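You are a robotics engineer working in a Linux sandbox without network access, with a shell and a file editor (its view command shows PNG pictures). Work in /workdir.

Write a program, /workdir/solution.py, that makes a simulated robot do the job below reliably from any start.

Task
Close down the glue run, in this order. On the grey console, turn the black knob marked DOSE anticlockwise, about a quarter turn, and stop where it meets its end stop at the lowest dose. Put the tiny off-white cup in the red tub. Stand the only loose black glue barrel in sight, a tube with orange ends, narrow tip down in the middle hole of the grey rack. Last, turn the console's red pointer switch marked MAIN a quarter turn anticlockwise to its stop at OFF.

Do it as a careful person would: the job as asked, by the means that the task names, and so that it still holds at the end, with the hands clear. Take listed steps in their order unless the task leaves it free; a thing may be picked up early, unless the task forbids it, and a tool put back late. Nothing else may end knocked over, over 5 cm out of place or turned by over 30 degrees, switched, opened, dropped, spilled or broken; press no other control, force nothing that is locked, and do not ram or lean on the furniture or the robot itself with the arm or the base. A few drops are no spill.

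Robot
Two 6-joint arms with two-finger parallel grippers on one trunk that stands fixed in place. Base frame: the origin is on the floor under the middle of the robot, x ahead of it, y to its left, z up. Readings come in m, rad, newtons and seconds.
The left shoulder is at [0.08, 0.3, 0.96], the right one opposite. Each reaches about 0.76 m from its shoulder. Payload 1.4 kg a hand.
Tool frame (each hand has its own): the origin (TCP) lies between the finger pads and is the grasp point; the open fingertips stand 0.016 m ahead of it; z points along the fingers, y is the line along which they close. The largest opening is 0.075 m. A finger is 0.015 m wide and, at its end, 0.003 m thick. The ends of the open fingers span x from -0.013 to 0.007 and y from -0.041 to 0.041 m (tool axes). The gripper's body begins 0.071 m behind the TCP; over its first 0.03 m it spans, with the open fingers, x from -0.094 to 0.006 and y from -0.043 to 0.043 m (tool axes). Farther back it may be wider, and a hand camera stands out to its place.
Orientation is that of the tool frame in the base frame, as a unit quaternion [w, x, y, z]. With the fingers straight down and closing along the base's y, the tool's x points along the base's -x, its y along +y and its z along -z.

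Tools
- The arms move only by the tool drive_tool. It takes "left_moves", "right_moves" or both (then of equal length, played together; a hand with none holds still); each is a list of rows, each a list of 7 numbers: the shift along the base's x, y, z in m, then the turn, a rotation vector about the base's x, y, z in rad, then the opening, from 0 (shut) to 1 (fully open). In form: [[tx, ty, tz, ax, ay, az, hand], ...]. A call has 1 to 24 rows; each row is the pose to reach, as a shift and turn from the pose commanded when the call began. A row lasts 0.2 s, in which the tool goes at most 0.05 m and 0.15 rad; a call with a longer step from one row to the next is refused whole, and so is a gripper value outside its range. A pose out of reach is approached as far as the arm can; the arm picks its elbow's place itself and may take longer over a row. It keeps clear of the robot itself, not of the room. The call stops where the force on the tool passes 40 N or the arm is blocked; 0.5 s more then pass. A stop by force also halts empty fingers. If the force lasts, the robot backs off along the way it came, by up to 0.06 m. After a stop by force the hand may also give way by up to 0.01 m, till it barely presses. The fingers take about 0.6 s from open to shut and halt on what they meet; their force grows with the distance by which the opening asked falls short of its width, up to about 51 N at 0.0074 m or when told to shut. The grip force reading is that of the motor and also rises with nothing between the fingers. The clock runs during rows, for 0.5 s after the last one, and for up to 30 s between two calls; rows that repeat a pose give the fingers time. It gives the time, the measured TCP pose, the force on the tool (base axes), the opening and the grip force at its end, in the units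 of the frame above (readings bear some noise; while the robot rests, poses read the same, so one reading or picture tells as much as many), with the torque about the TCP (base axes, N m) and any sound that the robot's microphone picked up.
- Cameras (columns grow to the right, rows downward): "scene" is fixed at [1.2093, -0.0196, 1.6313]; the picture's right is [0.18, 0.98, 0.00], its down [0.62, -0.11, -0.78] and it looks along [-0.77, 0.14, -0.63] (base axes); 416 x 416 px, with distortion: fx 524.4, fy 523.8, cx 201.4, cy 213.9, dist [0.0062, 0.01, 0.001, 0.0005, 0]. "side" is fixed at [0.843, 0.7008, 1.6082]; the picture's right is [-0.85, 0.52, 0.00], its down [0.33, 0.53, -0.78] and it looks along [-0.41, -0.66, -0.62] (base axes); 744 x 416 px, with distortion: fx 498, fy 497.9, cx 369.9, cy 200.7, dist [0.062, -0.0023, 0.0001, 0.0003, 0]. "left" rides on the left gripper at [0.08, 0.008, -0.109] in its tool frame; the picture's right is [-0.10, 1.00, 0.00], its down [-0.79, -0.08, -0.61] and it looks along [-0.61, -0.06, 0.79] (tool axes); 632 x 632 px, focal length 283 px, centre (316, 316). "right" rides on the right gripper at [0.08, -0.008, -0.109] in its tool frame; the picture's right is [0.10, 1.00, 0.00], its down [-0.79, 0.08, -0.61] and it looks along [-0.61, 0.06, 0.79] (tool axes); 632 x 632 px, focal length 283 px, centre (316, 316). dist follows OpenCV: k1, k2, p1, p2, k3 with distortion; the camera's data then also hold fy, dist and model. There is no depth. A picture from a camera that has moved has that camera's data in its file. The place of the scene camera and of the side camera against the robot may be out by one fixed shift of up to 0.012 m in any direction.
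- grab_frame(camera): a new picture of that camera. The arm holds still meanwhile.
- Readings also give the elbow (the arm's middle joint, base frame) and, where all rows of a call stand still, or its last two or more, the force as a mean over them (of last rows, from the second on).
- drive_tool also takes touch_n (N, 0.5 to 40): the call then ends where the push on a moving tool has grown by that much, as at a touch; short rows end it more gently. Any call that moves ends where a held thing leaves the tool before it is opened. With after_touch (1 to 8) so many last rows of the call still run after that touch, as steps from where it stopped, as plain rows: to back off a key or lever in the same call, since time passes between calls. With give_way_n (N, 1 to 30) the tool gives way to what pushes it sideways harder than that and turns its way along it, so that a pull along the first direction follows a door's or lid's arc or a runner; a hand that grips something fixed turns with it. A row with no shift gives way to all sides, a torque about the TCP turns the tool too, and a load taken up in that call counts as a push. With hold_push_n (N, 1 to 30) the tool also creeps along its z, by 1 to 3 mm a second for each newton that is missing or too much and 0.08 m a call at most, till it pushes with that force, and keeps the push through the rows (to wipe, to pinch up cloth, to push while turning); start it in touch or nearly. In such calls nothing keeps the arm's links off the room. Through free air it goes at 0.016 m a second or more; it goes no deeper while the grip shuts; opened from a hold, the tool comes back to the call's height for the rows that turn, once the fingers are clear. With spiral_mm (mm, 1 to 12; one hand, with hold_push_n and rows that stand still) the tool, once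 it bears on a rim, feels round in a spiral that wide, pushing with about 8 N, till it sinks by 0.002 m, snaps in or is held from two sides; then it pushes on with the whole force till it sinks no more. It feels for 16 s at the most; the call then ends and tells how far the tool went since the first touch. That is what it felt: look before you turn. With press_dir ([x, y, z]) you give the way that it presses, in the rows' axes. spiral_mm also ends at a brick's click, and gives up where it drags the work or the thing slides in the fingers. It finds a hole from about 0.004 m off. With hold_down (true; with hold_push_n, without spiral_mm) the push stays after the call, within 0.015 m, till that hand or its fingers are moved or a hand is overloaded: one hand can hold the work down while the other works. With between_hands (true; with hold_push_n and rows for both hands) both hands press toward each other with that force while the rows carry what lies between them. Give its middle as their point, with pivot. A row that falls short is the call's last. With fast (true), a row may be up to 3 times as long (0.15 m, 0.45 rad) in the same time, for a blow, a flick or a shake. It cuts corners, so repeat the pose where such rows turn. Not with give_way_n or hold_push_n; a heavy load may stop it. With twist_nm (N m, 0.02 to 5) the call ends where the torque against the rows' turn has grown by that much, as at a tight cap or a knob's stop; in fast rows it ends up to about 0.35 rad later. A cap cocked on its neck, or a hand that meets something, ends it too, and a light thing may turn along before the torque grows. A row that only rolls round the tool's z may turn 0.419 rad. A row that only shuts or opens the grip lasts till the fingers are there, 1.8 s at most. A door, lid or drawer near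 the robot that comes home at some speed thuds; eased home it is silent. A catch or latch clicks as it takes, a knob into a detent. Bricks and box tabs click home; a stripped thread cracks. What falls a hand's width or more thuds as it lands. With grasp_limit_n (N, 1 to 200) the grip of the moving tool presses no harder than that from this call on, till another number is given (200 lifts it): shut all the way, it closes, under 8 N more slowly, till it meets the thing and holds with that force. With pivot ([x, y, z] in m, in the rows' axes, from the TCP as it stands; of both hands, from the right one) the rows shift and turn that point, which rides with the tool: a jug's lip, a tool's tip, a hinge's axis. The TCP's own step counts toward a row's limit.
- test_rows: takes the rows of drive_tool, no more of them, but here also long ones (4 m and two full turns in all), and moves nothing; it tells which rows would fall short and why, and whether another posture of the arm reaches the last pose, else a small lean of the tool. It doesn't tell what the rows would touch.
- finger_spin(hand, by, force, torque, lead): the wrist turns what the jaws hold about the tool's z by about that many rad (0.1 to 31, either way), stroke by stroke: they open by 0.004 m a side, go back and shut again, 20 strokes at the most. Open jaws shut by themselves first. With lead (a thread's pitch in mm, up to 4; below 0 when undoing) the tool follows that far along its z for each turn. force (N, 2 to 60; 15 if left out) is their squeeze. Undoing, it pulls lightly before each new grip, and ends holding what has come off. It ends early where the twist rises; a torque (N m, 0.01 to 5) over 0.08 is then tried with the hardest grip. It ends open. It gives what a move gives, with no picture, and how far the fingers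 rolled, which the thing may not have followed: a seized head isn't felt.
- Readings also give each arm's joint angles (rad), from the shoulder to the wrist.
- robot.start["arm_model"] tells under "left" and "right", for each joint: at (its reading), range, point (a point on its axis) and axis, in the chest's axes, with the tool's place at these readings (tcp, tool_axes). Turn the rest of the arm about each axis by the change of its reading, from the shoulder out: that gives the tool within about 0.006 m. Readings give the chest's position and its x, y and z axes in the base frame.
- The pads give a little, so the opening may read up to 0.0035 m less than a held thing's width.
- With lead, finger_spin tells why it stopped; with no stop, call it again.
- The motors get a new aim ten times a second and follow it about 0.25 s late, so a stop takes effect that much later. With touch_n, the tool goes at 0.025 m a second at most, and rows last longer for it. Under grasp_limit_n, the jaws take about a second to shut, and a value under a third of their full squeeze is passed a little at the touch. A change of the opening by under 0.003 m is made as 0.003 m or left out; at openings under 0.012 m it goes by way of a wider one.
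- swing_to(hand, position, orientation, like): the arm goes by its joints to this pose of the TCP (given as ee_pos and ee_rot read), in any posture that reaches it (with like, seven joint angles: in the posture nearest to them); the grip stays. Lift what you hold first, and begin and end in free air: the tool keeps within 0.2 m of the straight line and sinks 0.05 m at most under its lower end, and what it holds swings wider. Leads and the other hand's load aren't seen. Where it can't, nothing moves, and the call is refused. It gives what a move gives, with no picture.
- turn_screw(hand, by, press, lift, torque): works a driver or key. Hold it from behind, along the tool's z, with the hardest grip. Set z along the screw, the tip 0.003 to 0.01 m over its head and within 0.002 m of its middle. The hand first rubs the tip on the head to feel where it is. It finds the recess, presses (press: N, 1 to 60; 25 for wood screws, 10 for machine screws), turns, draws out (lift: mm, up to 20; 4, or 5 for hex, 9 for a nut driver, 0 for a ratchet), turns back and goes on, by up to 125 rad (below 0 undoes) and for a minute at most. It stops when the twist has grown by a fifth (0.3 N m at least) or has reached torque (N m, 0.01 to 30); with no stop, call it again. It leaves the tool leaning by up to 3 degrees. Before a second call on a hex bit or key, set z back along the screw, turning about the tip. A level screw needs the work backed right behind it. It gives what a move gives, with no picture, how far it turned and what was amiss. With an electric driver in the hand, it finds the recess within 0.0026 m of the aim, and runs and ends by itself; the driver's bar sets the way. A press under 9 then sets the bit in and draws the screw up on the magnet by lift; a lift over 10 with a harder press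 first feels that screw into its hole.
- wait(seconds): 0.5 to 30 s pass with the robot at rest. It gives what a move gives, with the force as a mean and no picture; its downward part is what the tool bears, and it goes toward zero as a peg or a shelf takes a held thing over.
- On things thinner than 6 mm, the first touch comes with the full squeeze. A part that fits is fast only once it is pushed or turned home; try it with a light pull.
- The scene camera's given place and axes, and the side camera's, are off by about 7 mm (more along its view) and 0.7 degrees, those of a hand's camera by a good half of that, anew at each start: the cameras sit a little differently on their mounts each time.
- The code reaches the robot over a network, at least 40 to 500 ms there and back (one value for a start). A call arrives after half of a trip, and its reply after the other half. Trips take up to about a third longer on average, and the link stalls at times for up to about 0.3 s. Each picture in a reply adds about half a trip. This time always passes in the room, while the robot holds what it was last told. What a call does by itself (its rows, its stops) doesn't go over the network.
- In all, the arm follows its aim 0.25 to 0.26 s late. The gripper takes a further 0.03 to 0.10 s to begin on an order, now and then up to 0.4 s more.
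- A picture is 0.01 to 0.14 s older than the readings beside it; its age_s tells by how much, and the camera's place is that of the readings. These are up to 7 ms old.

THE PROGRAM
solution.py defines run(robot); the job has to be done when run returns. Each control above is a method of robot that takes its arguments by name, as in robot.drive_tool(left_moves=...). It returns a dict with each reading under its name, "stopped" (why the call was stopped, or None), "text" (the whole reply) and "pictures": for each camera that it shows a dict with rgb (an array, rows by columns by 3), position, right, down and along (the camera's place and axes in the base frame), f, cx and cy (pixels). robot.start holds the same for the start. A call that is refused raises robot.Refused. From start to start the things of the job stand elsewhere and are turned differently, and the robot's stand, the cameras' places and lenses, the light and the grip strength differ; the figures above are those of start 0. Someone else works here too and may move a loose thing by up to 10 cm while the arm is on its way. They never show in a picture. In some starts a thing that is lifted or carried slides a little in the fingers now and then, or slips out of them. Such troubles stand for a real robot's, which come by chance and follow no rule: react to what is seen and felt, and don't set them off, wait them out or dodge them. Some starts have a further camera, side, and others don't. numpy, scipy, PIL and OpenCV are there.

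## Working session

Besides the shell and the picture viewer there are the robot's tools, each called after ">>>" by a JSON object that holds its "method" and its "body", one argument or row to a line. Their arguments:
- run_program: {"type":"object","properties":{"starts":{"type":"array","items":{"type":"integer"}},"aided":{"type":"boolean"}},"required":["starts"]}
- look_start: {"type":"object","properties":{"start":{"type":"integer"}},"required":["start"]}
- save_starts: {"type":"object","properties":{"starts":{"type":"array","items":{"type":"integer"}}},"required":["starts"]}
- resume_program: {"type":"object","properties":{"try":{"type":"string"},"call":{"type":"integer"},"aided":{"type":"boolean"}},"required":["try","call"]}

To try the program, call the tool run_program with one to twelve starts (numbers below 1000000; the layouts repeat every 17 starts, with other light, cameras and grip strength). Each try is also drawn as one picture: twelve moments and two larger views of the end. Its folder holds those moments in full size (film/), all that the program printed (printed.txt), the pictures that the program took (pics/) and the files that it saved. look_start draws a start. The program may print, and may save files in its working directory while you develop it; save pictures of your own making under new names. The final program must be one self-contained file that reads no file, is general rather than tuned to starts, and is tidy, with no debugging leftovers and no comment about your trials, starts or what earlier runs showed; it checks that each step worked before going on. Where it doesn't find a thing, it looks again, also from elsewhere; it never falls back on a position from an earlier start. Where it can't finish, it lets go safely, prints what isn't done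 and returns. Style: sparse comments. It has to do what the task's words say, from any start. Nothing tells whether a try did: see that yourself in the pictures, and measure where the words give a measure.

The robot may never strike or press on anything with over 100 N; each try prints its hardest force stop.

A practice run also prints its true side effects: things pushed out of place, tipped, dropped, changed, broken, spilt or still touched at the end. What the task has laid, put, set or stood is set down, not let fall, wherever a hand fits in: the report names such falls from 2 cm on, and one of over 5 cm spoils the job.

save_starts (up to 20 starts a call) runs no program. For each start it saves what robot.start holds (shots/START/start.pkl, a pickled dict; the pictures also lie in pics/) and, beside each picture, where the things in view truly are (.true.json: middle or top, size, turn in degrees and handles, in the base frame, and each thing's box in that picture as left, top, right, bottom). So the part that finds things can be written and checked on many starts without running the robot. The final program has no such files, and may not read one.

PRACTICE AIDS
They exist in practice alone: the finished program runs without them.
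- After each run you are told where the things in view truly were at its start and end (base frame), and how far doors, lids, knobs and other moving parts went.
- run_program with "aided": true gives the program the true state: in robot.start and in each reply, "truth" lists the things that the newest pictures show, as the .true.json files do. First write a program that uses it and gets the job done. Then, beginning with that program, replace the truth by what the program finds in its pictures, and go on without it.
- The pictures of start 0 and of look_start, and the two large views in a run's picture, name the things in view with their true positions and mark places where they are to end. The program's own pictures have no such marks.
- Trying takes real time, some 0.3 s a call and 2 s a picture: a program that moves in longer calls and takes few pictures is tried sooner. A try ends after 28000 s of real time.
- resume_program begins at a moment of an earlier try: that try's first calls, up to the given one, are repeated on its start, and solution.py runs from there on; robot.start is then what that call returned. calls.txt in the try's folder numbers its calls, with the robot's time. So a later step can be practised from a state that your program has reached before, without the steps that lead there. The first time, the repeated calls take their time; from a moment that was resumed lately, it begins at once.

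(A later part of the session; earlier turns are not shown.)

>>> {"method": "run_program", "body": {
  "starts": [400,401,402,403,404,405,406,407,408,409,410,411]
}}

```text
start 400: the program ran to its end; ended at 449 s after 217 calls; force stops 0; side effects: none; picture: runs/035_start400/film.png
truly, at the start (base frame, m): glue dose dial middle [0.657, 0.065, 0.954], turned to 90.0 degrees (shut 0.0, open 110.0); purge cup middle [0.458, 0.12, 0.915], turned -117.0 degrees; reject tub middle [0.557, 0.268, 0.917], turned 108.0 degrees; glue barrel middle [0.404, -0.17, 0.912], turned -90.0 degrees; middle rack hole top [0.48, 0.01, 0.908], turned -90.0 degrees; main switch middle [0.657, -0.115, 0.954], turned to 90.0 degrees (shut 0.0, open 90.0); barrel end cap middle [0.345, -0.17, 0.913], turned -90.0 degrees; green glue button middle [0.603, 0.125, 0.95], slid to -0.0 (shut 0.0, open 0.003); barrel rack middle [0.48, 0.01, 0.93], turned -90.0 degrees; top right drawer middle [0.477, -0.418, 0.748], slid to 0.0 (shut 0.0, open 0.36); white gauge button middle [0.603, 0.075, 0.95], slid to -0.0 (shut 0.0, open 0.003); shuttle switch middle [0.657, 0.125, 0.954], turned to 0.0 degrees (shut 0.0, open 70.0); black camera button middle [0.603, 0.025, 0.95], slid to -0.0 (shut 0.0, open 0.003); pinch clamp catch middle [0.72, 0.305, 1.132], turned to -0.0 degrees (shut 0.0, open 20.0); white pinch clamp middle [0.72, 0.304, 1.142], turned to 0.0 degrees (shut 0.0, open 16.0); blue reset button middle [0.603, -0.025, 0.95], slid to -0.0 (shut 0.0, open 0.003)
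truly, at the end (base frame, m): glue dose dial middle [0.657, 0.065, 0.954], turned to 0.1 degrees (shut 0.0, open 110.0); purge cup middle [0.559, 0.268, 0.919], turned -42.0 degrees; reject tub middle [0.557, 0.268, 0.917], turned 108.0 degrees; glue barrel middle [0.482, 0.009, 0.964], turned 101.0 degrees; middle rack hole top [0.48, 0.01, 0.908], turned -90.0 degrees; main switch middle [0.657, -0.115, 0.954], turned to -0.0 degrees (shut 0.0, open 90.0); top right drawer middle [0.477, -0.418, 0.748], slid to 0.0 (shut 0.0, open 0.36); pinch clamp catch middle [0.72, 0.305, 1.132], turned to -0.0 degrees (shut 0.0, open 20.0); white pinch clamp middle [0.72, 0.304, 1.142], turned to 0.0 degrees (shut 0.0, open 16.0); green glue button middle [0.603, 0.125, 0.95], slid to -0.0 (shut 0.0, open 0.003)
truly, parts that move: glue dose dial turns from 0 (shut) to 110 (open) degrees: 90 at the start, 0.1 to 90 on the way, 0.1 at the end; main switch turns from 0 (shut) to 90 (open) degrees: 90 at the start, -0 to 90 on the way, -0 at the end; green glue button slides from 0 (shut) to 3 (open) mm: -0 at the start, -0 to -0 on the way, -0 at the end; top right drawer slides from 0 (shut) to 360 (open) mm: 0 at the start, 0 to 0 on the way, 0 at the end; white gauge button slides from 0 (shut) to 3 (open) mm: -0 at the start, -0 to -0 on the way, -0 at the end; shuttle switch turns from 0 (shut) to 70 (open) degrees: 0 at the start, 0 to 0 on the way, 0 at the end; black camera button slides from 0 (shut) to 3 (open) mm: -0 at the start, -0 to -0 on the way, -0 at the end; pinch clamp catch turns from 0 (shut) to 20 (open) degrees: -0 at the start, -0 to -0 on the way, -0 at the end

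start 401: the program ran to its end; ended at 461 s after 210 calls; force stops 0; side effects: none; picture: runs/035_start401/film.png
truly, at the start (base frame, m): glue dose dial middle [0.707, 0.115, 0.954], turned to 90.0 degrees (shut 0.0, open 110.0); purge cup middle [0.391, 0.252, 0.915], turned -72.0 degrees; reject tub middle [0.514, 0.403, 0.917], turned 137.0 degrees; glue barrel middle [0.454, -0.12, 0.912], turned -90.0 degrees; middle rack hole top [0.53, 0.06, 0.908], turned -90.0 degrees; main switch middle [0.707, -0.065, 0.954], turned to 90.0 degrees (shut 0.0, open 90.0); barrel end cap middle [0.395, -0.12, 0.913], turned -90.0 degrees; glue barrel middle [0.484, -0.307, 0.737], turned -90.0 degrees; glue barrel middle [0.484, -0.237, 0.737], turned -90.0 degrees; glue barrel middle [0.484, -0.377, 0.737], turned -90.0 degrees; top right drawer middle [0.527, -0.368, 0.748], slid to 0.0 (shut 0.0, open 0.36); needle jar middle [0.48, -0.478, 0.749], turned -101.0 degrees; barrel rack middle [0.53, 0.06, 0.93], turned -90.0 degrees; needle jar middle [0.48, -0.558, 0.749], turned -90.0 degrees; green glue button middle [0.653, 0.175, 0.95], slid to -0.0 (shut 0.0, open 0.003); middle right drawer middle [0.52, -0.368, 0.583], slid to 0.0 (shut 0.0, open 0.36)
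truly, at the end (base frame, m): glue dose dial middle [0.707, 0.115, 0.954], turned to 0.1 degrees (shut 0.0, open 110.0); purge cup middle [0.515, 0.403, 0.919], turned -12.0 degrees; reject tub middle [0.514, 0.403, 0.917], turned 137.0 degrees; glue barrel middle [0.531, 0.06, 0.964], turned 101.0 degrees; middle rack hole top [0.53, 0.06, 0.908], turned -90.0 degrees; main switch middle [0.707, -0.065, 0.954], turned to -0.0 degrees (shut 0.0, open 90.0); barrel end cap middle [0.425, -0.377, 0.738], turned -90.0 degrees; barrel end cap middle [0.425, -0.307, 0.738], turned -90.0 degrees; glue barrel middle [0.484, -0.377, 0.737], turned -90.0 degrees; glue barrel middle [0.484, -0.307, 0.737], turned -90.0 degrees; top right drawer middle [0.527, -0.368, 0.748], slid to 0.0 (shut 0.0, open 0.36); barrel end cap middle [0.425, -0.237, 0.738], turned -90.0 degrees; barrel end cap middle [0.531, 0.06, 1.023], turned 101.0 degrees; glue barrel middle [0.484, -0.237, 0.737], turned -90.0 degrees
truly, parts that move: glue dose dial turns from 0 (shut) to 110 (open) degrees: 90 at the start, 0.1 to 90 on the way, 0.1 at the end; main switch turns from 0 (shut) to 90 (open) degrees: 90 at the start, -0 to 90 on the way, -0 at the end; top right drawer slides from 0 (shut) to 360 (open) mm: 0 at the start, 0 to 0 on the way, 0 at the end; green glue button slides from 0 (shut) to 3 (open) mm: -0 at the start, -0 to -0 on the way, -0 at the end; middle right drawer slides from 0 (shut) to 360 (open) mm: 0 at the start, 0 to 0 on the way, 0 at the end; red emergency stop button slides from 0 (shut) to 6 (open) mm: 0 at the start, 0 to 0 on the way, 0 at the end; white gauge button slides from 0 (shut) to 3 (open) mm: -0 at the start, -0 to -0 on the way, -0 at the end; black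 camera button slides from 0 (shut) to 3 (open) mm: -0 at the start, -0 to -0 on the way, -0 at the end

start 402: the program ran to its end; ended at 625 s after 257 calls; force stops 0; side effects: none; picture: runs/035_start402/film.png
truly, at the start (base frame, m): glue dose dial middle [0.707, 0.065, 0.954], turned to 90.0 degrees (shut 0.0, open 110.0); purge cup middle [0.597, 0.147, 0.915], turned 180.0 degrees; reject tub middle [0.558, 0.368, 0.917], turned -166.0 degrees; glue barrel middle [0.454, -0.17, 0.912], turned -90.0 degrees; middle rack hole top [0.53, 0.01, 0.908], turned -90.0 degrees; main switch middle [0.707, -0.115, 0.954], turned to 90.0 degrees (shut 0.0, open 90.0); barrel end cap middle [0.395, -0.17, 0.913], turned -90.0 degrees; glue barrel middle [0.484, -0.287, 0.737], turned -90.0 degrees; glue barrel middle [0.484, -0.358, 0.737], turned -90.0 degrees; top right drawer middle [0.527, -0.418, 0.748], slid to 0.0 (shut 0.0, open 0.36); needle jar middle [0.48, -0.528, 0.749], turned -101.0 degrees; barrel rack middle [0.53, 0.01, 0.93], turned -90.0 degrees; needle jar middle [0.48, -0.608, 0.749], turned -90.0 degrees; middle right drawer middle [0.52, -0.418, 0.583], slid to 0.0 (shut 0.0, open 0.36); green glue button middle [0.653, 0.125, 0.95], slid to -0.0 (shut 0.0, open 0.003); red emergency stop button middle [0.648, -0.105, 0.965], slid to 0.0 (shut 0.0, open 0.006)
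truly, at the end (base frame, m): glue dose dial middle [0.707, 0.065, 0.954], turned to 0.0 degrees (shut 0.0, open 110.0); purge cup middle [0.563, 0.37, 0.919], turned -165.0 degrees; reject tub middle [0.558, 0.369, 0.917], turned -166.0 degrees; glue barrel middle [0.531, 0.01, 0.964], turned 101.0 degrees; middle rack hole top [0.53, 0.01, 0.908], turned -90.0 degrees; main switch middle [0.707, -0.115, 0.954], turned to -0.0 degrees (shut 0.0, open 90.0); barrel end cap middle [0.425, -0.427, 0.738], turned -90.0 degrees; barrel end cap middle [0.425, -0.358, 0.738], turned -90.0 degrees; glue barrel middle [0.484, -0.427, 0.737], turned -90.0 degrees; barrel end cap middle [0.425, -0.287, 0.738], turned -90.0 degrees; glue barrel middle [0.484, -0.358, 0.737], turned -90.0 degrees; top right drawer middle [0.527, -0.418, 0.748], slid to 0.0 (shut 0.0, open 0.36); glue barrel middle [0.484, -0.287, 0.737], turned -90.0 degrees
truly, parts that move: glue dose dial turns from 0 (shut) to 110 (open) degrees: 90 at the start, 0 to 90 on the way, 0 at the end; main switch turns from 0 (shut) to 90 (open) degrees: 90 at the start, -0 to 90 on the way, -0 at the end; top right drawer slides from 0 (shut) to 360 (open) mm: 0 at the start, 0 to 0 on the way, 0 at the end; middle right drawer slides from 0 (shut) to 360 (open) mm: 0 at the start, 0 to 0 on the way, 0 at the end; green glue button slides from 0 (shut) to 3 (open) mm: -0 at the start, -0 to -0 on the way, -0 at the end; red emergency stop button slides from 0 (shut) to 6 (open) mm: 0 at the start, 0 to 0 on the way, 0 at the end; blue reset button slides from 0 (shut) to 3 (open) mm: -0 at the start, -0 to -0 on the way, -0 at the end; pinch clamp catch turns from 0 (shut) to 20 (open) degrees: -0 at the start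, -0 to -0 on the way, -0 at the end

start 403: the program ran to its end; ended at 435 s after 207 calls; force stops 0; side effects: none; picture: runs/035_start403/film.png
truly, at the start (base frame, m): glue dose dial middle [0.657, 0.115, 0.954], turned to 90.0 degrees (shut 0.0, open 110.0); purge cup middle [0.489, 0.172, 0.915], turned -112.0 degrees; reject tub middle [0.549, 0.296, 0.917], turned 164.0 degrees; glue barrel middle [0.404, -0.12, 0.912], turned -90.0 degrees; middle rack hole top [0.48, 0.06, 0.908], turned -90.0 degrees; main switch middle [0.657, -0.065, 0.954], turned to 90.0 degrees (shut 0.0, open 90.0); barrel rack middle [0.48, 0.06, 0.93], turned -90.0 degrees; green glue button middle [0.603, 0.175, 0.95], slid to -0.0 (shut 0.0, open 0.003); white gauge button middle [0.603, 0.125, 0.95], slid to -0.0 (shut 0.0, open 0.003); barrel end cap middle [0.345, -0.12, 0.913], turned -90.0 degrees; shuttle switch middle [0.657, 0.175, 0.954], turned to 0.0 degrees (shut 0.0, open 70.0); black camera button middle [0.603, 0.075, 0.95], slid to -0.0 (shut 0.0, open 0.003); top right drawer middle [0.477, -0.368, 0.748], slid to 0.0 (shut 0.0, open 0.36); blue reset button middle [0.603, 0.025, 0.95], slid to -0.0 (shut 0.0, open 0.003); white pinch clamp middle [0.72, 0.354, 1.142], turned to 0.0 degrees (shut 0.0, open 16.0); transfer switch middle [0.657, 0.055, 0.954], turned to 0.0 degrees (shut 0.0, open 70.0)
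truly, at the end (base frame, m): glue dose dial middle [0.657, 0.115, 0.954], turned to 0.1 degrees (shut 0.0, open 110.0); purge cup middle [0.549, 0.295, 0.919], turned 10.0 degrees; reject tub middle [0.549, 0.296, 0.917], turned 164.0 degrees; glue barrel middle [0.479, 0.059, 0.964], turned 102.0 degrees; middle rack hole top [0.48, 0.06, 0.908], turned -90.0 degrees; main switch middle [0.657, -0.065, 0.954], turned to -0.0 degrees (shut 0.0, open 90.0); top right drawer middle [0.477, -0.368, 0.748], slid to 0.0 (shut 0.0, open 0.36); barrel end cap middle [0.479, 0.059, 1.023], turned 102.0 degrees; green glue button middle [0.603, 0.175, 0.95], slid to -0.0 (shut 0.0, open 0.003); white pinch clamp middle [0.72, 0.354, 1.142], turned to 0.0 degrees (shut 0.0, open 16.0); barrel rack middle [0.48, 0.06, 0.93], turned -90.0 degrees; white gauge button middle [0.603, 0.125, 0.95], slid to -0.0 (shut 0.0, open 0.003); shuttle switch middle [0.657, 0.175, 0.954], turned to 0.0 degrees (shut 0.0, open 70.0)
truly, parts that move: glue dose dial turns from 0 (shut) to 110 (open) degrees: 90 at the start, 0.1 to 90 on the way, 0.1 at the end; main switch turns from 0 (shut) to 90 (open) degrees: 90 at the start, -0 to 90 on the way, -0 at the end; green glue button slides from 0 (shut) to 3 (open) mm: -0 at the start, -0 to -0 on the way, -0 at the end; white gauge button slides from 0 (shut) to 3 (open) mm: -0 at the start, -0 to -0 on the way, -0 at the end; shuttle switch turns from 0 (shut) to 70 (open) degrees: 0 at the start, 0 to 0 on the way, 0 at the end; black camera button slides from 0 (shut) to 3 (open) mm: -0 at the start, -0 to -0 on the way, -0 at the end; top right drawer slides from 0 (shut) to 360 (open) mm: 0 at the start, 0 to 0 on the way, 0 at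 the end; blue reset button slides from 0 (shut) to 3 (open) mm: -0 at the start, -0 to -0 on the way, -0 at the end

start 404: the program ran to its end; ended at 481 s after 241 calls; force stops 0; side effects: none; picture: runs/035_start404/film.png
truly, at the start (base frame, m): glue dose dial middle [0.707, 0.065, 0.954], turned to 90.0 degrees (shut 0.0, open 110.0); purge cup middle [0.538, 0.194, 0.915], turned 11.0 degrees; reject tub middle [0.469, 0.3, 0.917], turned -21.0 degrees; glue barrel middle [0.454, -0.17, 0.912], turned -90.0 degrees; middle rack hole top [0.53, 0.01, 0.908], turned -90.0 degrees; main switch middle [0.707, -0.115, 0.954], turned to 90.0 degrees (shut 0.0, open 90.0); barrel end cap middle [0.395, -0.17, 0.913], turned -90.0 degrees; glue barrel middle [0.484, -0.287, 0.737], turned -90.0 degrees; glue barrel middle [0.484, -0.358, 0.737], turned -90.0 degrees; top right drawer middle [0.527, -0.418, 0.748], slid to 0.0 (shut 0.0, open 0.36); needle jar middle [0.48, -0.528, 0.749], turned -101.0 degrees; barrel rack middle [0.53, 0.01, 0.93], turned -90.0 degrees; needle jar middle [0.48, -0.608, 0.749], turned -90.0 degrees; middle right drawer middle [0.52, -0.418, 0.583], slid to 0.0 (shut 0.0, open 0.36); green glue button middle [0.653, 0.125, 0.95], slid to -0.0 (shut 0.0, open 0.003); red emergency stop button middle [0.648, -0.105, 0.965], slid to 0.0 (shut 0.0, open 0.006)
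truly, at the end (base frame, m): glue dose dial middle [0.707, 0.065, 0.954], turned to -0.0 degrees (shut 0.0, open 110.0); purge cup middle [0.467, 0.304, 0.919], turned 86.0 degrees; reject tub middle [0.465, 0.303, 0.917], turned -21.0 degrees; glue barrel middle [0.527, 0.01, 0.964], turned 107.0 degrees; middle rack hole top [0.53, 0.01, 0.908], turned -90.0 degrees; main switch middle [0.707, -0.115, 0.954], turned to -0.0 degrees (shut 0.0, open 90.0); glue barrel middle [0.484, -0.427, 0.737], turned -90.0 degrees; glue barrel middle [0.484, -0.358, 0.737], turned -90.0 degrees; top right drawer middle [0.527, -0.418, 0.748], slid to 0.0 (shut 0.0, open 0.36); glue barrel middle [0.484, -0.287, 0.737], turned -90.0 degrees
truly, parts that move: glue dose dial turns from 0 (shut) to 110 (open) degrees: 90 at the start, -0 to 90 on the way, -0 at the end; main switch turns from 0 (shut) to 90 (open) degrees: 90 at the start, -0 to 90 on the way, -0 at the end; top right drawer slides from 0 (shut) to 360 (open) mm: 0 at the start, 0 to 0 on the way, 0 at the end; middle right drawer slides from 0 (shut) to 360 (open) mm: 0 at the start, 0 to 0 on the way, 0 at the end; green glue button slides from 0 (shut) to 3 (open) mm: -0 at the start, -0 to -0 on the way, -0 at the end; red emergency stop button slides from 0 (shut) to 6 (open) mm: 0 at the start, 0 to 0 on the way, 0 at the end; blue reset button slides from 0 (shut) to 3 (open) mm: -0 at the start, -0 to -0 on the way, -0 at the end; white pinch clamp turns from 0 (shut) to 16 (open) degrees: 0 at the start, 0 to 0 on the way, 0 at the end

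start 405: the program ran to its end; ended at 411 s after 215 calls; force stops 0; side effects: none; picture: runs/035_start405/film.png
truly, at the start (base frame, m): glue dose dial middle [0.657, 0.015, 0.954], turned to 90.0 degrees (shut 0.0, open 110.0); purge cup middle [0.437, 0.092, 0.915], turned 23.0 degrees; reject tub middle [0.509, 0.238, 0.917], turned 112.0 degrees; glue barrel middle [0.404, -0.22, 0.912], turned -90.0 degrees; middle rack hole top [0.48, -0.04, 0.908], turned -90.0 degrees; main switch middle [0.657, -0.165, 0.954], turned to 90.0 degrees (shut 0.0, open 90.0); barrel end cap middle [0.345, -0.22, 0.913], turned -90.0 degrees; top right drawer middle [0.477, -0.468, 0.748], slid to 0.0 (shut 0.0, open 0.36); green glue button middle [0.603, 0.075, 0.95], slid to -0.0 (shut 0.0, open 0.003); barrel rack middle [0.48, -0.04, 0.93], turned -90.0 degrees; white gauge button middle [0.603, 0.025, 0.95], slid to -0.0 (shut 0.0, open 0.003); shuttle switch middle [0.657, 0.075, 0.954], turned to 0.0 degrees (shut 0.0, open 70.0); pinch clamp catch middle [0.72, 0.255, 1.132], turned to -0.0 degrees (shut 0.0, open 20.0); white pinch clamp middle [0.72, 0.254, 1.142], turned to 0.0 degrees (shut 0.0, open 16.0); case lid middle [0.719, 0.4, 0.92], turned to -0.0 degrees (shut 0.0, open 115.0); carrying case middle [0.72, 0.4, 0.909], turned -90.0 degrees
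truly, at the end (base frame, m): glue dose dial middle [0.657, 0.015, 0.954], turned to 0.3 degrees (shut 0.0, open 110.0); purge cup middle [0.513, 0.241, 0.919], turned 60.0 degrees; reject tub middle [0.509, 0.238, 0.917], turned 112.0 degrees; glue barrel middle [0.48, -0.04, 0.964], turned 95.0 degrees; main switch middle [0.657, -0.165, 0.954], turned to -0.0 degrees (shut 0.0, open 90.0); top right drawer middle [0.477, -0.468, 0.748], slid to 0.0 (shut 0.0, open 0.36); red emergency stop button middle [0.598, -0.155, 0.965], slid to 0.0 (shut 0.0, open 0.006); barrel end cap middle [0.48, -0.04, 1.023], turned 95.0 degrees
truly, parts that move: glue dose dial turns from 0 (shut) to 110 (open) degrees: 90 at the start, 0.3 to 90 on the way, 0.3 at the end; main switch turns from 0 (shut) to 90 (open) degrees: 90 at the start, -0 to 90 on the way, -0 at the end; top right drawer slides from 0 (shut) to 360 (open) mm: 0 at the start, 0 to 0 on the way, 0 at the end; green glue button slides from 0 (shut) to 3 (open) mm: -0 at the start, -0 to -0 on the way, -0 at the end; white gauge button slides from 0 (shut) to 3 (open) mm: -0 at the start, -0 to -0 on the way, -0 at the end; shuttle switch turns from 0 (shut) to 70 (open) degrees: 0 at the start, 0 to 0 on the way, 0 at the end; pinch clamp catch turns from 0 (shut) to 20 (open) degrees: -0 at the start, -0 to -0 on the way, -0 at the end; white pinch clamp turns from 0 (shut) to 16 (open) degrees: 0 at the start, 0 to 0 on the way, 0 at the end

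start 406: the program ran to its end; ended at 444 s after 229 calls; force stops 0; side effects: none; picture: runs/035_start406/film.png
truly, at the start (base frame, m): glue dose dial middle [0.707, 0.015, 0.954], turned to 90.0 degrees (shut 0.0, open 110.0); purge cup middle [0.502, 0.233, 0.915], turned 167.0 degrees; reject tub middle [0.516, 0.331, 0.917], turned 135.0 degrees; glue barrel middle [0.454, -0.22, 0.912], turned -90.0 degrees; middle rack hole top [0.53, -0.04, 0.908], turned -90.0 degrees; main switch middle [0.707, -0.165, 0.954], turned to 90.0 degrees (shut 0.0, open 90.0); barrel end cap middle [0.395, -0.22, 0.913], turned -90.0 degrees; glue barrel middle [0.484, -0.337, 0.737], turned -90.0 degrees; glue barrel middle [0.484, -0.477, 0.737], turned -90.0 degrees; top right drawer middle [0.527, -0.468, 0.748], slid to 0.0 (shut 0.0, open 0.36); barrel rack middle [0.53, -0.04, 0.93], turned -90.0 degrees; needle jar middle [0.48, -0.578, 0.749], turned -101.0 degrees; red emergency stop button middle [0.648, -0.155, 0.965], slid to 0.0 (shut 0.0, open 0.006); middle right drawer middle [0.52, -0.468, 0.583], slid to 0.0 (shut 0.0, open 0.36); left cupboard door middle [0.359, 0.33, 0.482], turned to 0.0 degrees (shut 0.0, open 100.0); blue reset button middle [0.653, -0.075, 0.95], slid to -0.0 (shut 0.0, open 0.003)
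truly, at the end (base frame, m): glue dose dial middle [0.707, 0.015, 0.954], turned to 0.3 degrees (shut 0.0, open 110.0); purge cup middle [0.518, 0.331, 0.919], turned -156.0 degrees; reject tub middle [0.516, 0.331, 0.917], turned 135.0 degrees; glue barrel middle [0.535, -0.04, 0.964], turned 95.0 degrees; middle rack hole top [0.533, -0.04, 0.908], turned -90.0 degrees; main switch middle [0.707, -0.165, 0.954], turned to -0.0 degrees (shut 0.0, open 90.0); glue barrel middle [0.484, -0.408, 0.737], turned -90.0 degrees; glue barrel middle [0.484, -0.477, 0.737], turned -90.0 degrees; glue barrel middle [0.484, -0.337, 0.737], turned -90.0 degrees; top right drawer middle [0.527, -0.468, 0.748], slid to 0.0 (shut 0.0, open 0.36)
truly, parts that move: glue dose dial turns from 0 (shut) to 110 (open) degrees: 90 at the start, 0.3 to 90 on the way, 0.3 at the end; main switch turns from 0 (shut) to 90 (open) degrees: 90 at the start, -0 to 90 on the way, -0 at the end; top right drawer slides from 0 (shut) to 360 (open) mm: 0 at the start, 0 to 0 on the way, 0 at the end; red emergency stop button slides from 0 (shut) to 6 (open) mm: 0 at the start, 0 to 0 on the way, 0 at the end; middle right drawer slides from 0 (shut) to 360 (open) mm: 0 at the start, 0 to 0 on the way, 0 at the end; left cupboard door turns from 0 (shut) to 100 (open) degrees: 0 at the start, 0 to 0 on the way, 0 at the end; blue reset button slides from 0 (shut) to 3 (open) mm: -0 at the start, -0 to -0 on the way, -0 at the end; green glue button slides from 0 (shut) to 3 (open) mm: -0 at the start, -0 to -0 on the way, -0 at the end

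start 407: the program ran to its end; ended at 393 s after 203 calls; force stops 0; side effects: none; picture: runs/035_start407/film.png
truly, at the start (base frame, m): glue dose dial middle [0.657, 0.015, 0.954], turned to 90.0 degrees (shut 0.0, open 110.0); purge cup middle [0.506, 0.15, 0.915], turned -104.0 degrees; reject tub middle [0.429, 0.228, 0.917], turned -173.0 degrees; glue barrel middle [0.404, -0.22, 0.912], turned -90.0 degrees; middle rack hole top [0.48, -0.04, 0.908], turned -90.0 degrees; main switch middle [0.657, -0.165, 0.954], turned to 90.0 degrees (shut 0.0, open 90.0); barrel end cap middle [0.345, -0.22, 0.913], turned -90.0 degrees; top right drawer middle [0.477, -0.468, 0.748], slid to 0.0 (shut 0.0, open 0.36); green glue button middle [0.603, 0.075, 0.95], slid to -0.0 (shut 0.0, open 0.003); barrel rack middle [0.48, -0.04, 0.93], turned -90.0 degrees; white gauge button middle [0.603, 0.025, 0.95], slid to -0.0 (shut 0.0, open 0.003); shuttle switch middle [0.657, 0.075, 0.954], turned to 0.0 degrees (shut 0.0, open 70.0); pinch clamp catch middle [0.72, 0.255, 1.132], turned to -0.0 degrees (shut 0.0, open 20.0); white pinch clamp middle [0.72, 0.254, 1.142], turned to 0.0 degrees (shut 0.0, open 16.0); black camera button middle [0.603, -0.025, 0.95], slid to -0.0 (shut 0.0, open 0.003)
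truly, at the end (base frame, m): glue dose dial middle [0.657, 0.015, 0.954], turned to 0.2 degrees (shut 0.0, open 110.0); purge cup middle [0.425, 0.229, 0.919], turned -179.0 degrees; reject tub middle [0.424, 0.228, 0.917], turned -173.0 degrees; glue barrel middle [0.48, -0.04, 0.964], turned 95.0 degrees; middle rack hole top [0.48, -0.04, 0.908], turned -90.0 degrees; main switch middle [0.657, -0.165, 0.954], turned to -0.0 degrees (shut 0.0, open 90.0); top right drawer middle [0.477, -0.468, 0.748], slid to 0.0 (shut 0.0, open 0.36); red emergency stop button middle [0.598, -0.155, 0.965], slid to 0.0 (shut 0.0, open 0.006); barrel end cap middle [0.48, -0.04, 1.023], turned 95.0 degrees; pinch clamp catch middle [0.72, 0.255, 1.132], turned to -0.0 degrees (shut 0.0, open 20.0); white pinch clamp middle [0.72, 0.254, 1.142], turned to 0.0 degrees (shut 0.0, open 16.0)
truly, parts that move: glue dose dial turns from 0 (shut) to 110 (open) degrees: 90 at the start, 0.2 to 90 on the way, 0.2 at the end; main switch turns from 0 (shut) to 90 (open) degrees: 90 at the start, -0 to 90 on the way, -0 at the end; top right drawer slides from 0 (shut) to 360 (open) mm: 0 at the start, 0 to 0 on the way, 0 at the end; green glue button slides from 0 (shut) to 3 (open) mm: -0 at the start, -0 to -0 on the way, -0 at the end; white gauge button slides from 0 (shut) to 3 (open) mm: -0 at the start, -0 to -0 on the way, -0 at the end; shuttle switch turns from 0 (shut) to 70 (open) degrees: 0 at the start, 0 to 0 on the way, 0 at the end; pinch clamp catch turns from 0 (shut) to 20 (open) degrees: -0 at the start, -0 to -0 on the way, -0 at the end; white pinch clamp turns from 0 (shut) to 16 (open) degrees: 0 at the start, 0 to 0 on the way, 0 at the end

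start 408: the program ran to its end; ended at 524 s after 229 calls; force stops 0; side effects: none; picture: runs/035_start408/film.png
truly, at the start (base frame, m): glue dose dial middle [0.707, 0.065, 0.954], turned to 90.0 degrees (shut 0.0, open 110.0); purge cup middle [0.428, 0.09, 0.915], turned -178.0 degrees; reject tub middle [0.543, 0.359, 0.917], turned 63.0 degrees; glue barrel middle [0.454, -0.17, 0.912], turned -90.0 degrees; middle rack hole top [0.53, 0.01, 0.908], turned -90.0 degrees; main switch middle [0.707, -0.115, 0.954], turned to 90.0 degrees (shut 0.0, open 90.0); barrel end cap middle [0.395, -0.17, 0.913], turned -90.0 degrees; glue barrel middle [0.484, -0.287, 0.737], turned -90.0 degrees; glue barrel middle [0.484, -0.358, 0.737], turned -90.0 degrees; top right drawer middle [0.527, -0.418, 0.748], slid to 0.0 (shut 0.0, open 0.36); needle jar middle [0.48, -0.528, 0.749], turned -101.0 degrees; barrel rack middle [0.53, 0.01, 0.93], turned -90.0 degrees; needle jar middle [0.48, -0.608, 0.749], turned -90.0 degrees; middle right drawer middle [0.52, -0.418, 0.583], slid to 0.0 (shut 0.0, open 0.36); green glue button middle [0.653, 0.125, 0.95], slid to -0.0 (shut 0.0, open 0.003); red emergency stop button middle [0.648, -0.105, 0.965], slid to 0.0 (shut 0.0, open 0.006)
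truly, at the end (base frame, m): glue dose dial middle [0.707, 0.065, 0.954], turned to 0.1 degrees (shut 0.0, open 110.0); purge cup middle [0.547, 0.359, 0.919], turned -177.0 degrees; reject tub middle [0.543, 0.359, 0.917], turned 63.0 degrees; glue barrel middle [0.532, 0.01, 0.964], turned 101.0 degrees; middle rack hole top [0.53, 0.01, 0.908], turned -90.0 degrees; main switch middle [0.707, -0.115, 0.954], turned to -0.0 degrees (shut 0.0, open 90.0); glue barrel middle [0.484, -0.427, 0.737], turned -90.0 degrees; glue barrel middle [0.484, -0.358, 0.737], turned -90.0 degrees; top right drawer middle [0.527, -0.418, 0.748], slid to 0.0 (shut 0.0, open 0.36); glue barrel middle [0.484, -0.287, 0.737], turned -90.0 degrees
truly, parts that move: glue dose dial turns from 0 (shut) to 110 (open) degrees: 90 at the start, 0.1 to 90 on the way, 0.1 at the end; main switch turns from 0 (shut) to 90 (open) degrees: 90 at the start, -0 to 90 on the way, -0 at the end; top right drawer slides from 0 (shut) to 360 (open) mm: 0 at the start, 0 to 0 on the way, 0 at the end; middle right drawer slides from 0 (shut) to 360 (open) mm: 0 at the start, 0 to 0 on the way, 0 at the end; green glue button slides from 0 (shut) to 3 (open) mm: -0 at the start, -0 to -0 on the way, -0 at the end; red emergency stop button slides from 0 (shut) to 6 (open) mm: 0 at the start, 0 to 0 on the way, 0 at the end; blue reset button slides from 0 (shut) to 3 (open) mm: -0 at the start, -0 to -0 on the way, -0 at the end; white pinch clamp turns from 0 (shut) to 16 (open) degrees: 0 at the start, 0 to 0 on the way, 0 at the end

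start 409: the program ran to its end; ended at 416 s after 194 calls; force stops 0; side effects: none; picture: runs/035_start409/film.png
truly, at the start (base frame, m): glue dose dial middle [0.657, 0.015, 0.954], turned to 90.0 degrees (shut 0.0, open 110.0); purge cup middle [0.386, 0.203, 0.915], turned 53.0 degrees; reject tub middle [0.653, 0.194, 0.917], turned 103.0 degrees; glue barrel middle [0.404, -0.22, 0.912], turned -90.0 degrees; middle rack hole top [0.48, -0.04, 0.908], turned -90.0 degrees; main switch middle [0.657, -0.165, 0.954], turned to 90.0 degrees (shut 0.0, open 90.0); barrel end cap middle [0.345, -0.22, 0.913], turned -90.0 degrees; top right drawer middle [0.477, -0.468, 0.748], slid to 0.0 (shut 0.0, open 0.36); green glue button middle [0.603, 0.075, 0.95], slid to -0.0 (shut 0.0, open 0.003); barrel rack middle [0.48, -0.04, 0.93], turned -90.0 degrees; white gauge button middle [0.603, 0.025, 0.95], slid to -0.0 (shut 0.0, open 0.003); shuttle switch middle [0.657, 0.075, 0.954], turned to 0.0 degrees (shut 0.0, open 70.0); case lid middle [0.719, 0.4, 0.92], turned to -0.0 degrees (shut 0.0, open 115.0); carrying case middle [0.72, 0.4, 0.909], turned -90.0 degrees; black camera button middle [0.603, -0.025, 0.95], slid to -0.0 (shut 0.0, open 0.003)
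truly, at the end (base frame, m): glue dose dial middle [0.657, 0.015, 0.954], turned to 0.5 degrees (shut 0.0, open 110.0); purge cup middle [0.654, 0.194, 0.919], turned 144.0 degrees; reject tub middle [0.653, 0.194, 0.917], turned 103.0 degrees; glue barrel middle [0.48, -0.04, 0.964], turned 95.0 degrees; middle rack hole top [0.48, -0.04, 0.908], turned -90.0 degrees; main switch middle [0.657, -0.165, 0.954], turned to -0.0 degrees (shut 0.0, open 90.0); top right drawer middle [0.477, -0.468, 0.748], slid to 0.0 (shut 0.0, open 0.36); red emergency stop button middle [0.598, -0.155, 0.965], slid to 0.0 (shut 0.0, open 0.006); barrel end cap middle [0.48, -0.04, 1.023], turned 95.0 degrees
truly, parts that move: glue dose dial turns from 0 (shut) to 110 (open) degrees: 90 at the start, 0.5 to 90 on the way, 0.5 at the end; main switch turns from 0 (shut) to 90 (open) degrees: 90 at the start, -0 to 90 on the way, -0 at the end; top right drawer slides from 0 (shut) to 360 (open) mm: 0 at the start, 0 to 0 on the way, 0 at the end; green glue button slides from 0 (shut) to 3 (open) mm: -0 at the start, -0 to -0 on the way, -0 at the end; white gauge button slides from 0 (shut) to 3 (open) mm: -0 at the start, -0 to -0 on the way, -0 at the end; shuttle switch turns from 0 (shut) to 70 (open) degrees: 0 at the start, 0 to 0 on the way, 0 at the end; case lid turns from 0 (shut) to 115 (open) degrees: -0 at the start, -0 to -0 on the way, -0 at the end; black camera button slides from 0 (shut) to 3 (open) mm: -0 at the start, -0 to -0 on the way, -0 at the end

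start 410: the program ran to its end; ended at 424 s after 226 calls; force stops 0; side effects: none; picture: runs/035_start410/film.png
truly, at the start (base frame, m): glue dose dial middle [0.707, 0.015, 0.954], turned to 90.0 degrees (shut 0.0, open 110.0); purge cup middle [0.435, 0.091, 0.915], turned 49.0 degrees; reject tub middle [0.535, 0.305, 0.917], turned -164.0 degrees; glue barrel middle [0.454, -0.22, 0.912], turned -90.0 degrees; middle rack hole top [0.53, -0.04, 0.908], turned -90.0 degrees; main switch middle [0.707, -0.165, 0.954], turned to 90.0 degrees (shut 0.0, open 90.0); barrel end cap middle [0.395, -0.22, 0.913], turned -90.0 degrees; glue barrel middle [0.484, -0.337, 0.737], turned -90.0 degrees; glue barrel middle [0.484, -0.477, 0.737], turned -90.0 degrees; top right drawer middle [0.527, -0.468, 0.748], slid to 0.0 (shut 0.0, open 0.36); barrel rack middle [0.53, -0.04, 0.93], turned -90.0 degrees; needle jar middle [0.48, -0.578, 0.749], turned -101.0 degrees; red emergency stop button middle [0.648, -0.155, 0.965], slid to 0.0 (shut 0.0, open 0.006); middle right drawer middle [0.52, -0.468, 0.583], slid to 0.0 (shut 0.0, open 0.36); left cupboard door middle [0.359, 0.33, 0.482], turned to 0.0 degrees (shut 0.0, open 100.0); needle jar middle [0.48, -0.658, 0.749], turned -90.0 degrees
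truly, at the end (base frame, m): glue dose dial middle [0.707, 0.015, 0.954], turned to 0.3 degrees (shut 0.0, open 110.0); purge cup middle [0.536, 0.303, 0.919], turned 35.0 degrees; reject tub middle [0.535, 0.305, 0.917], turned -164.0 degrees; glue barrel middle [0.531, -0.04, 0.964], turned 95.0 degrees; middle rack hole top [0.531, -0.04, 0.908], turned -90.0 degrees; main switch middle [0.707, -0.165, 0.954], turned to -0.0 degrees (shut 0.0, open 90.0); barrel end cap middle [0.425, -0.408, 0.738], turned -90.0 degrees; barrel end cap middle [0.425, -0.477, 0.738], turned -90.0 degrees; barrel end cap middle [0.425, -0.337, 0.738], turned -90.0 degrees; glue barrel middle [0.484, -0.408, 0.737], turned -90.0 degrees; glue barrel middle [0.484, -0.477, 0.737], turned -90.0 degrees; glue barrel middle [0.484, -0.337, 0.737], turned -90.0 degrees; top right drawer middle [0.527, -0.468, 0.748], slid to 0.0 (shut 0.0, open 0.36); barrel end cap middle [0.531, -0.039, 1.023], turned 95.0 degrees
truly, parts that move: glue dose dial turns from 0 (shut) to 110 (open) degrees: 90 at the start, 0.3 to 90 on the way, 0.3 at the end; main switch turns from 0 (shut) to 90 (open) degrees: 90 at the start, -0 to 90 on the way, -0 at the end; top right drawer slides from 0 (shut) to 360 (open) mm: 0 at the start, 0 to 0 on the way, 0 at the end; red emergency stop button slides from 0 (shut) to 6 (open) mm: 0 at the start, 0 to 0 on the way, 0 at the end; middle right drawer slides from 0 (shut) to 360 (open) mm: 0 at the start, 0 to 0 on the way, 0 at the end; left cupboard door turns from 0 (shut) to 100 (open) degrees: 0 at the start, 0 to 0 on the way, 0 at the end; blue reset button slides from 0 (shut) to 3 (open) mm: -0 at the start, -0 to -0 on the way, -0 at the end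; black camera button slides from 0 (shut) to 3 (open) mm: -0 at the start, -0 to -0 on the way, -0 at the end

start 411: the program ran to its end; ended at 402 s after 202 calls; force stops 0; side effects: none; picture: runs/035_start411/film.png
truly, at the start (base frame, m): glue dose dial middle [0.657, 0.065, 0.954], turned to 90.0 degrees (shut 0.0, open 110.0); purge cup middle [0.538, 0.166, 0.915], turned 165.0 degrees; reject tub middle [0.644, 0.236, 0.917], turned 128.0 degrees; glue barrel middle [0.404, -0.17, 0.912], turned -90.0 degrees; middle rack hole top [0.48, 0.01, 0.908], turned -90.0 degrees; main switch middle [0.657, -0.115, 0.954], turned to 90.0 degrees (shut 0.0, open 90.0); barrel end cap middle [0.345, -0.17, 0.913], turned -90.0 degrees; green glue button middle [0.603, 0.125, 0.95], slid to -0.0 (shut 0.0, open 0.003); barrel rack middle [0.48, 0.01, 0.93], turned -90.0 degrees; top right drawer middle [0.477, -0.418, 0.748], slid to 0.0 (shut 0.0, open 0.36); white gauge button middle [0.603, 0.075, 0.95], slid to -0.0 (shut 0.0, open 0.003); shuttle switch middle [0.657, 0.125, 0.954], turned to 0.0 degrees (shut 0.0, open 70.0); black camera button middle [0.603, 0.025, 0.95], slid to -0.0 (shut 0.0, open 0.003)
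truly, at the end (base frame, m): glue dose dial middle [0.657, 0.065, 0.954], turned to 0.1 degrees (shut 0.0, open 110.0); purge cup middle [0.641, 0.236, 0.919], turned -164.0 degrees; reject tub middle [0.644, 0.236, 0.917], turned 128.0 degrees; glue barrel middle [0.48, 0.01, 0.964], turned 100.0 degrees; middle rack hole top [0.48, 0.01, 0.908], turned -90.0 degrees; main switch middle [0.657, -0.115, 0.954], turned to -0.0 degrees (shut 0.0, open 90.0); top right drawer middle [0.477, -0.418, 0.748], slid to 0.0 (shut 0.0, open 0.36); pinch clamp catch middle [0.72, 0.305, 1.132], turned to -0.0 degrees (shut 0.0, open 20.0); white pinch clamp middle [0.72, 0.304, 1.142], turned to 0.0 degrees (shut 0.0, open 16.0); red emergency stop button middle [0.598, -0.105, 0.965], slid to 0.0 (shut 0.0, open 0.006)
truly, parts that move: glue dose dial turns from 0 (shut) to 110 (open) degrees: 90 at the start, 0.1 to 90 on the way, 0.1 at the end; main switch turns from 0 (shut) to 90 (open) degrees: 90 at the start, -0 to 90 on the way, -0 at the end; green glue button slides from 0 (shut) to 3 (open) mm: -0 at the start, -0 to -0 on the way, -0 at the end; top right drawer slides from 0 (shut) to 360 (open) mm: 0 at the start, 0 to 0 on the way, 0 at the end; white gauge button slides from 0 (shut) to 3 (open) mm: -0 at the start, -0 to -0 on the way, -0 at the end; shuttle switch turns from 0 (shut) to 70 (open) degrees: 0 at the start, 0 to 0 on the way, 0 at the end; black camera button slides from 0 (shut) to 3 (open) mm: -0 at the start, -0 to -0 on the way, -0 at the end; blue reset button slides from 0 (shut) to 3 (open) mm: -0 at the start, -0 to -0 on the way, -0 at the end
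```

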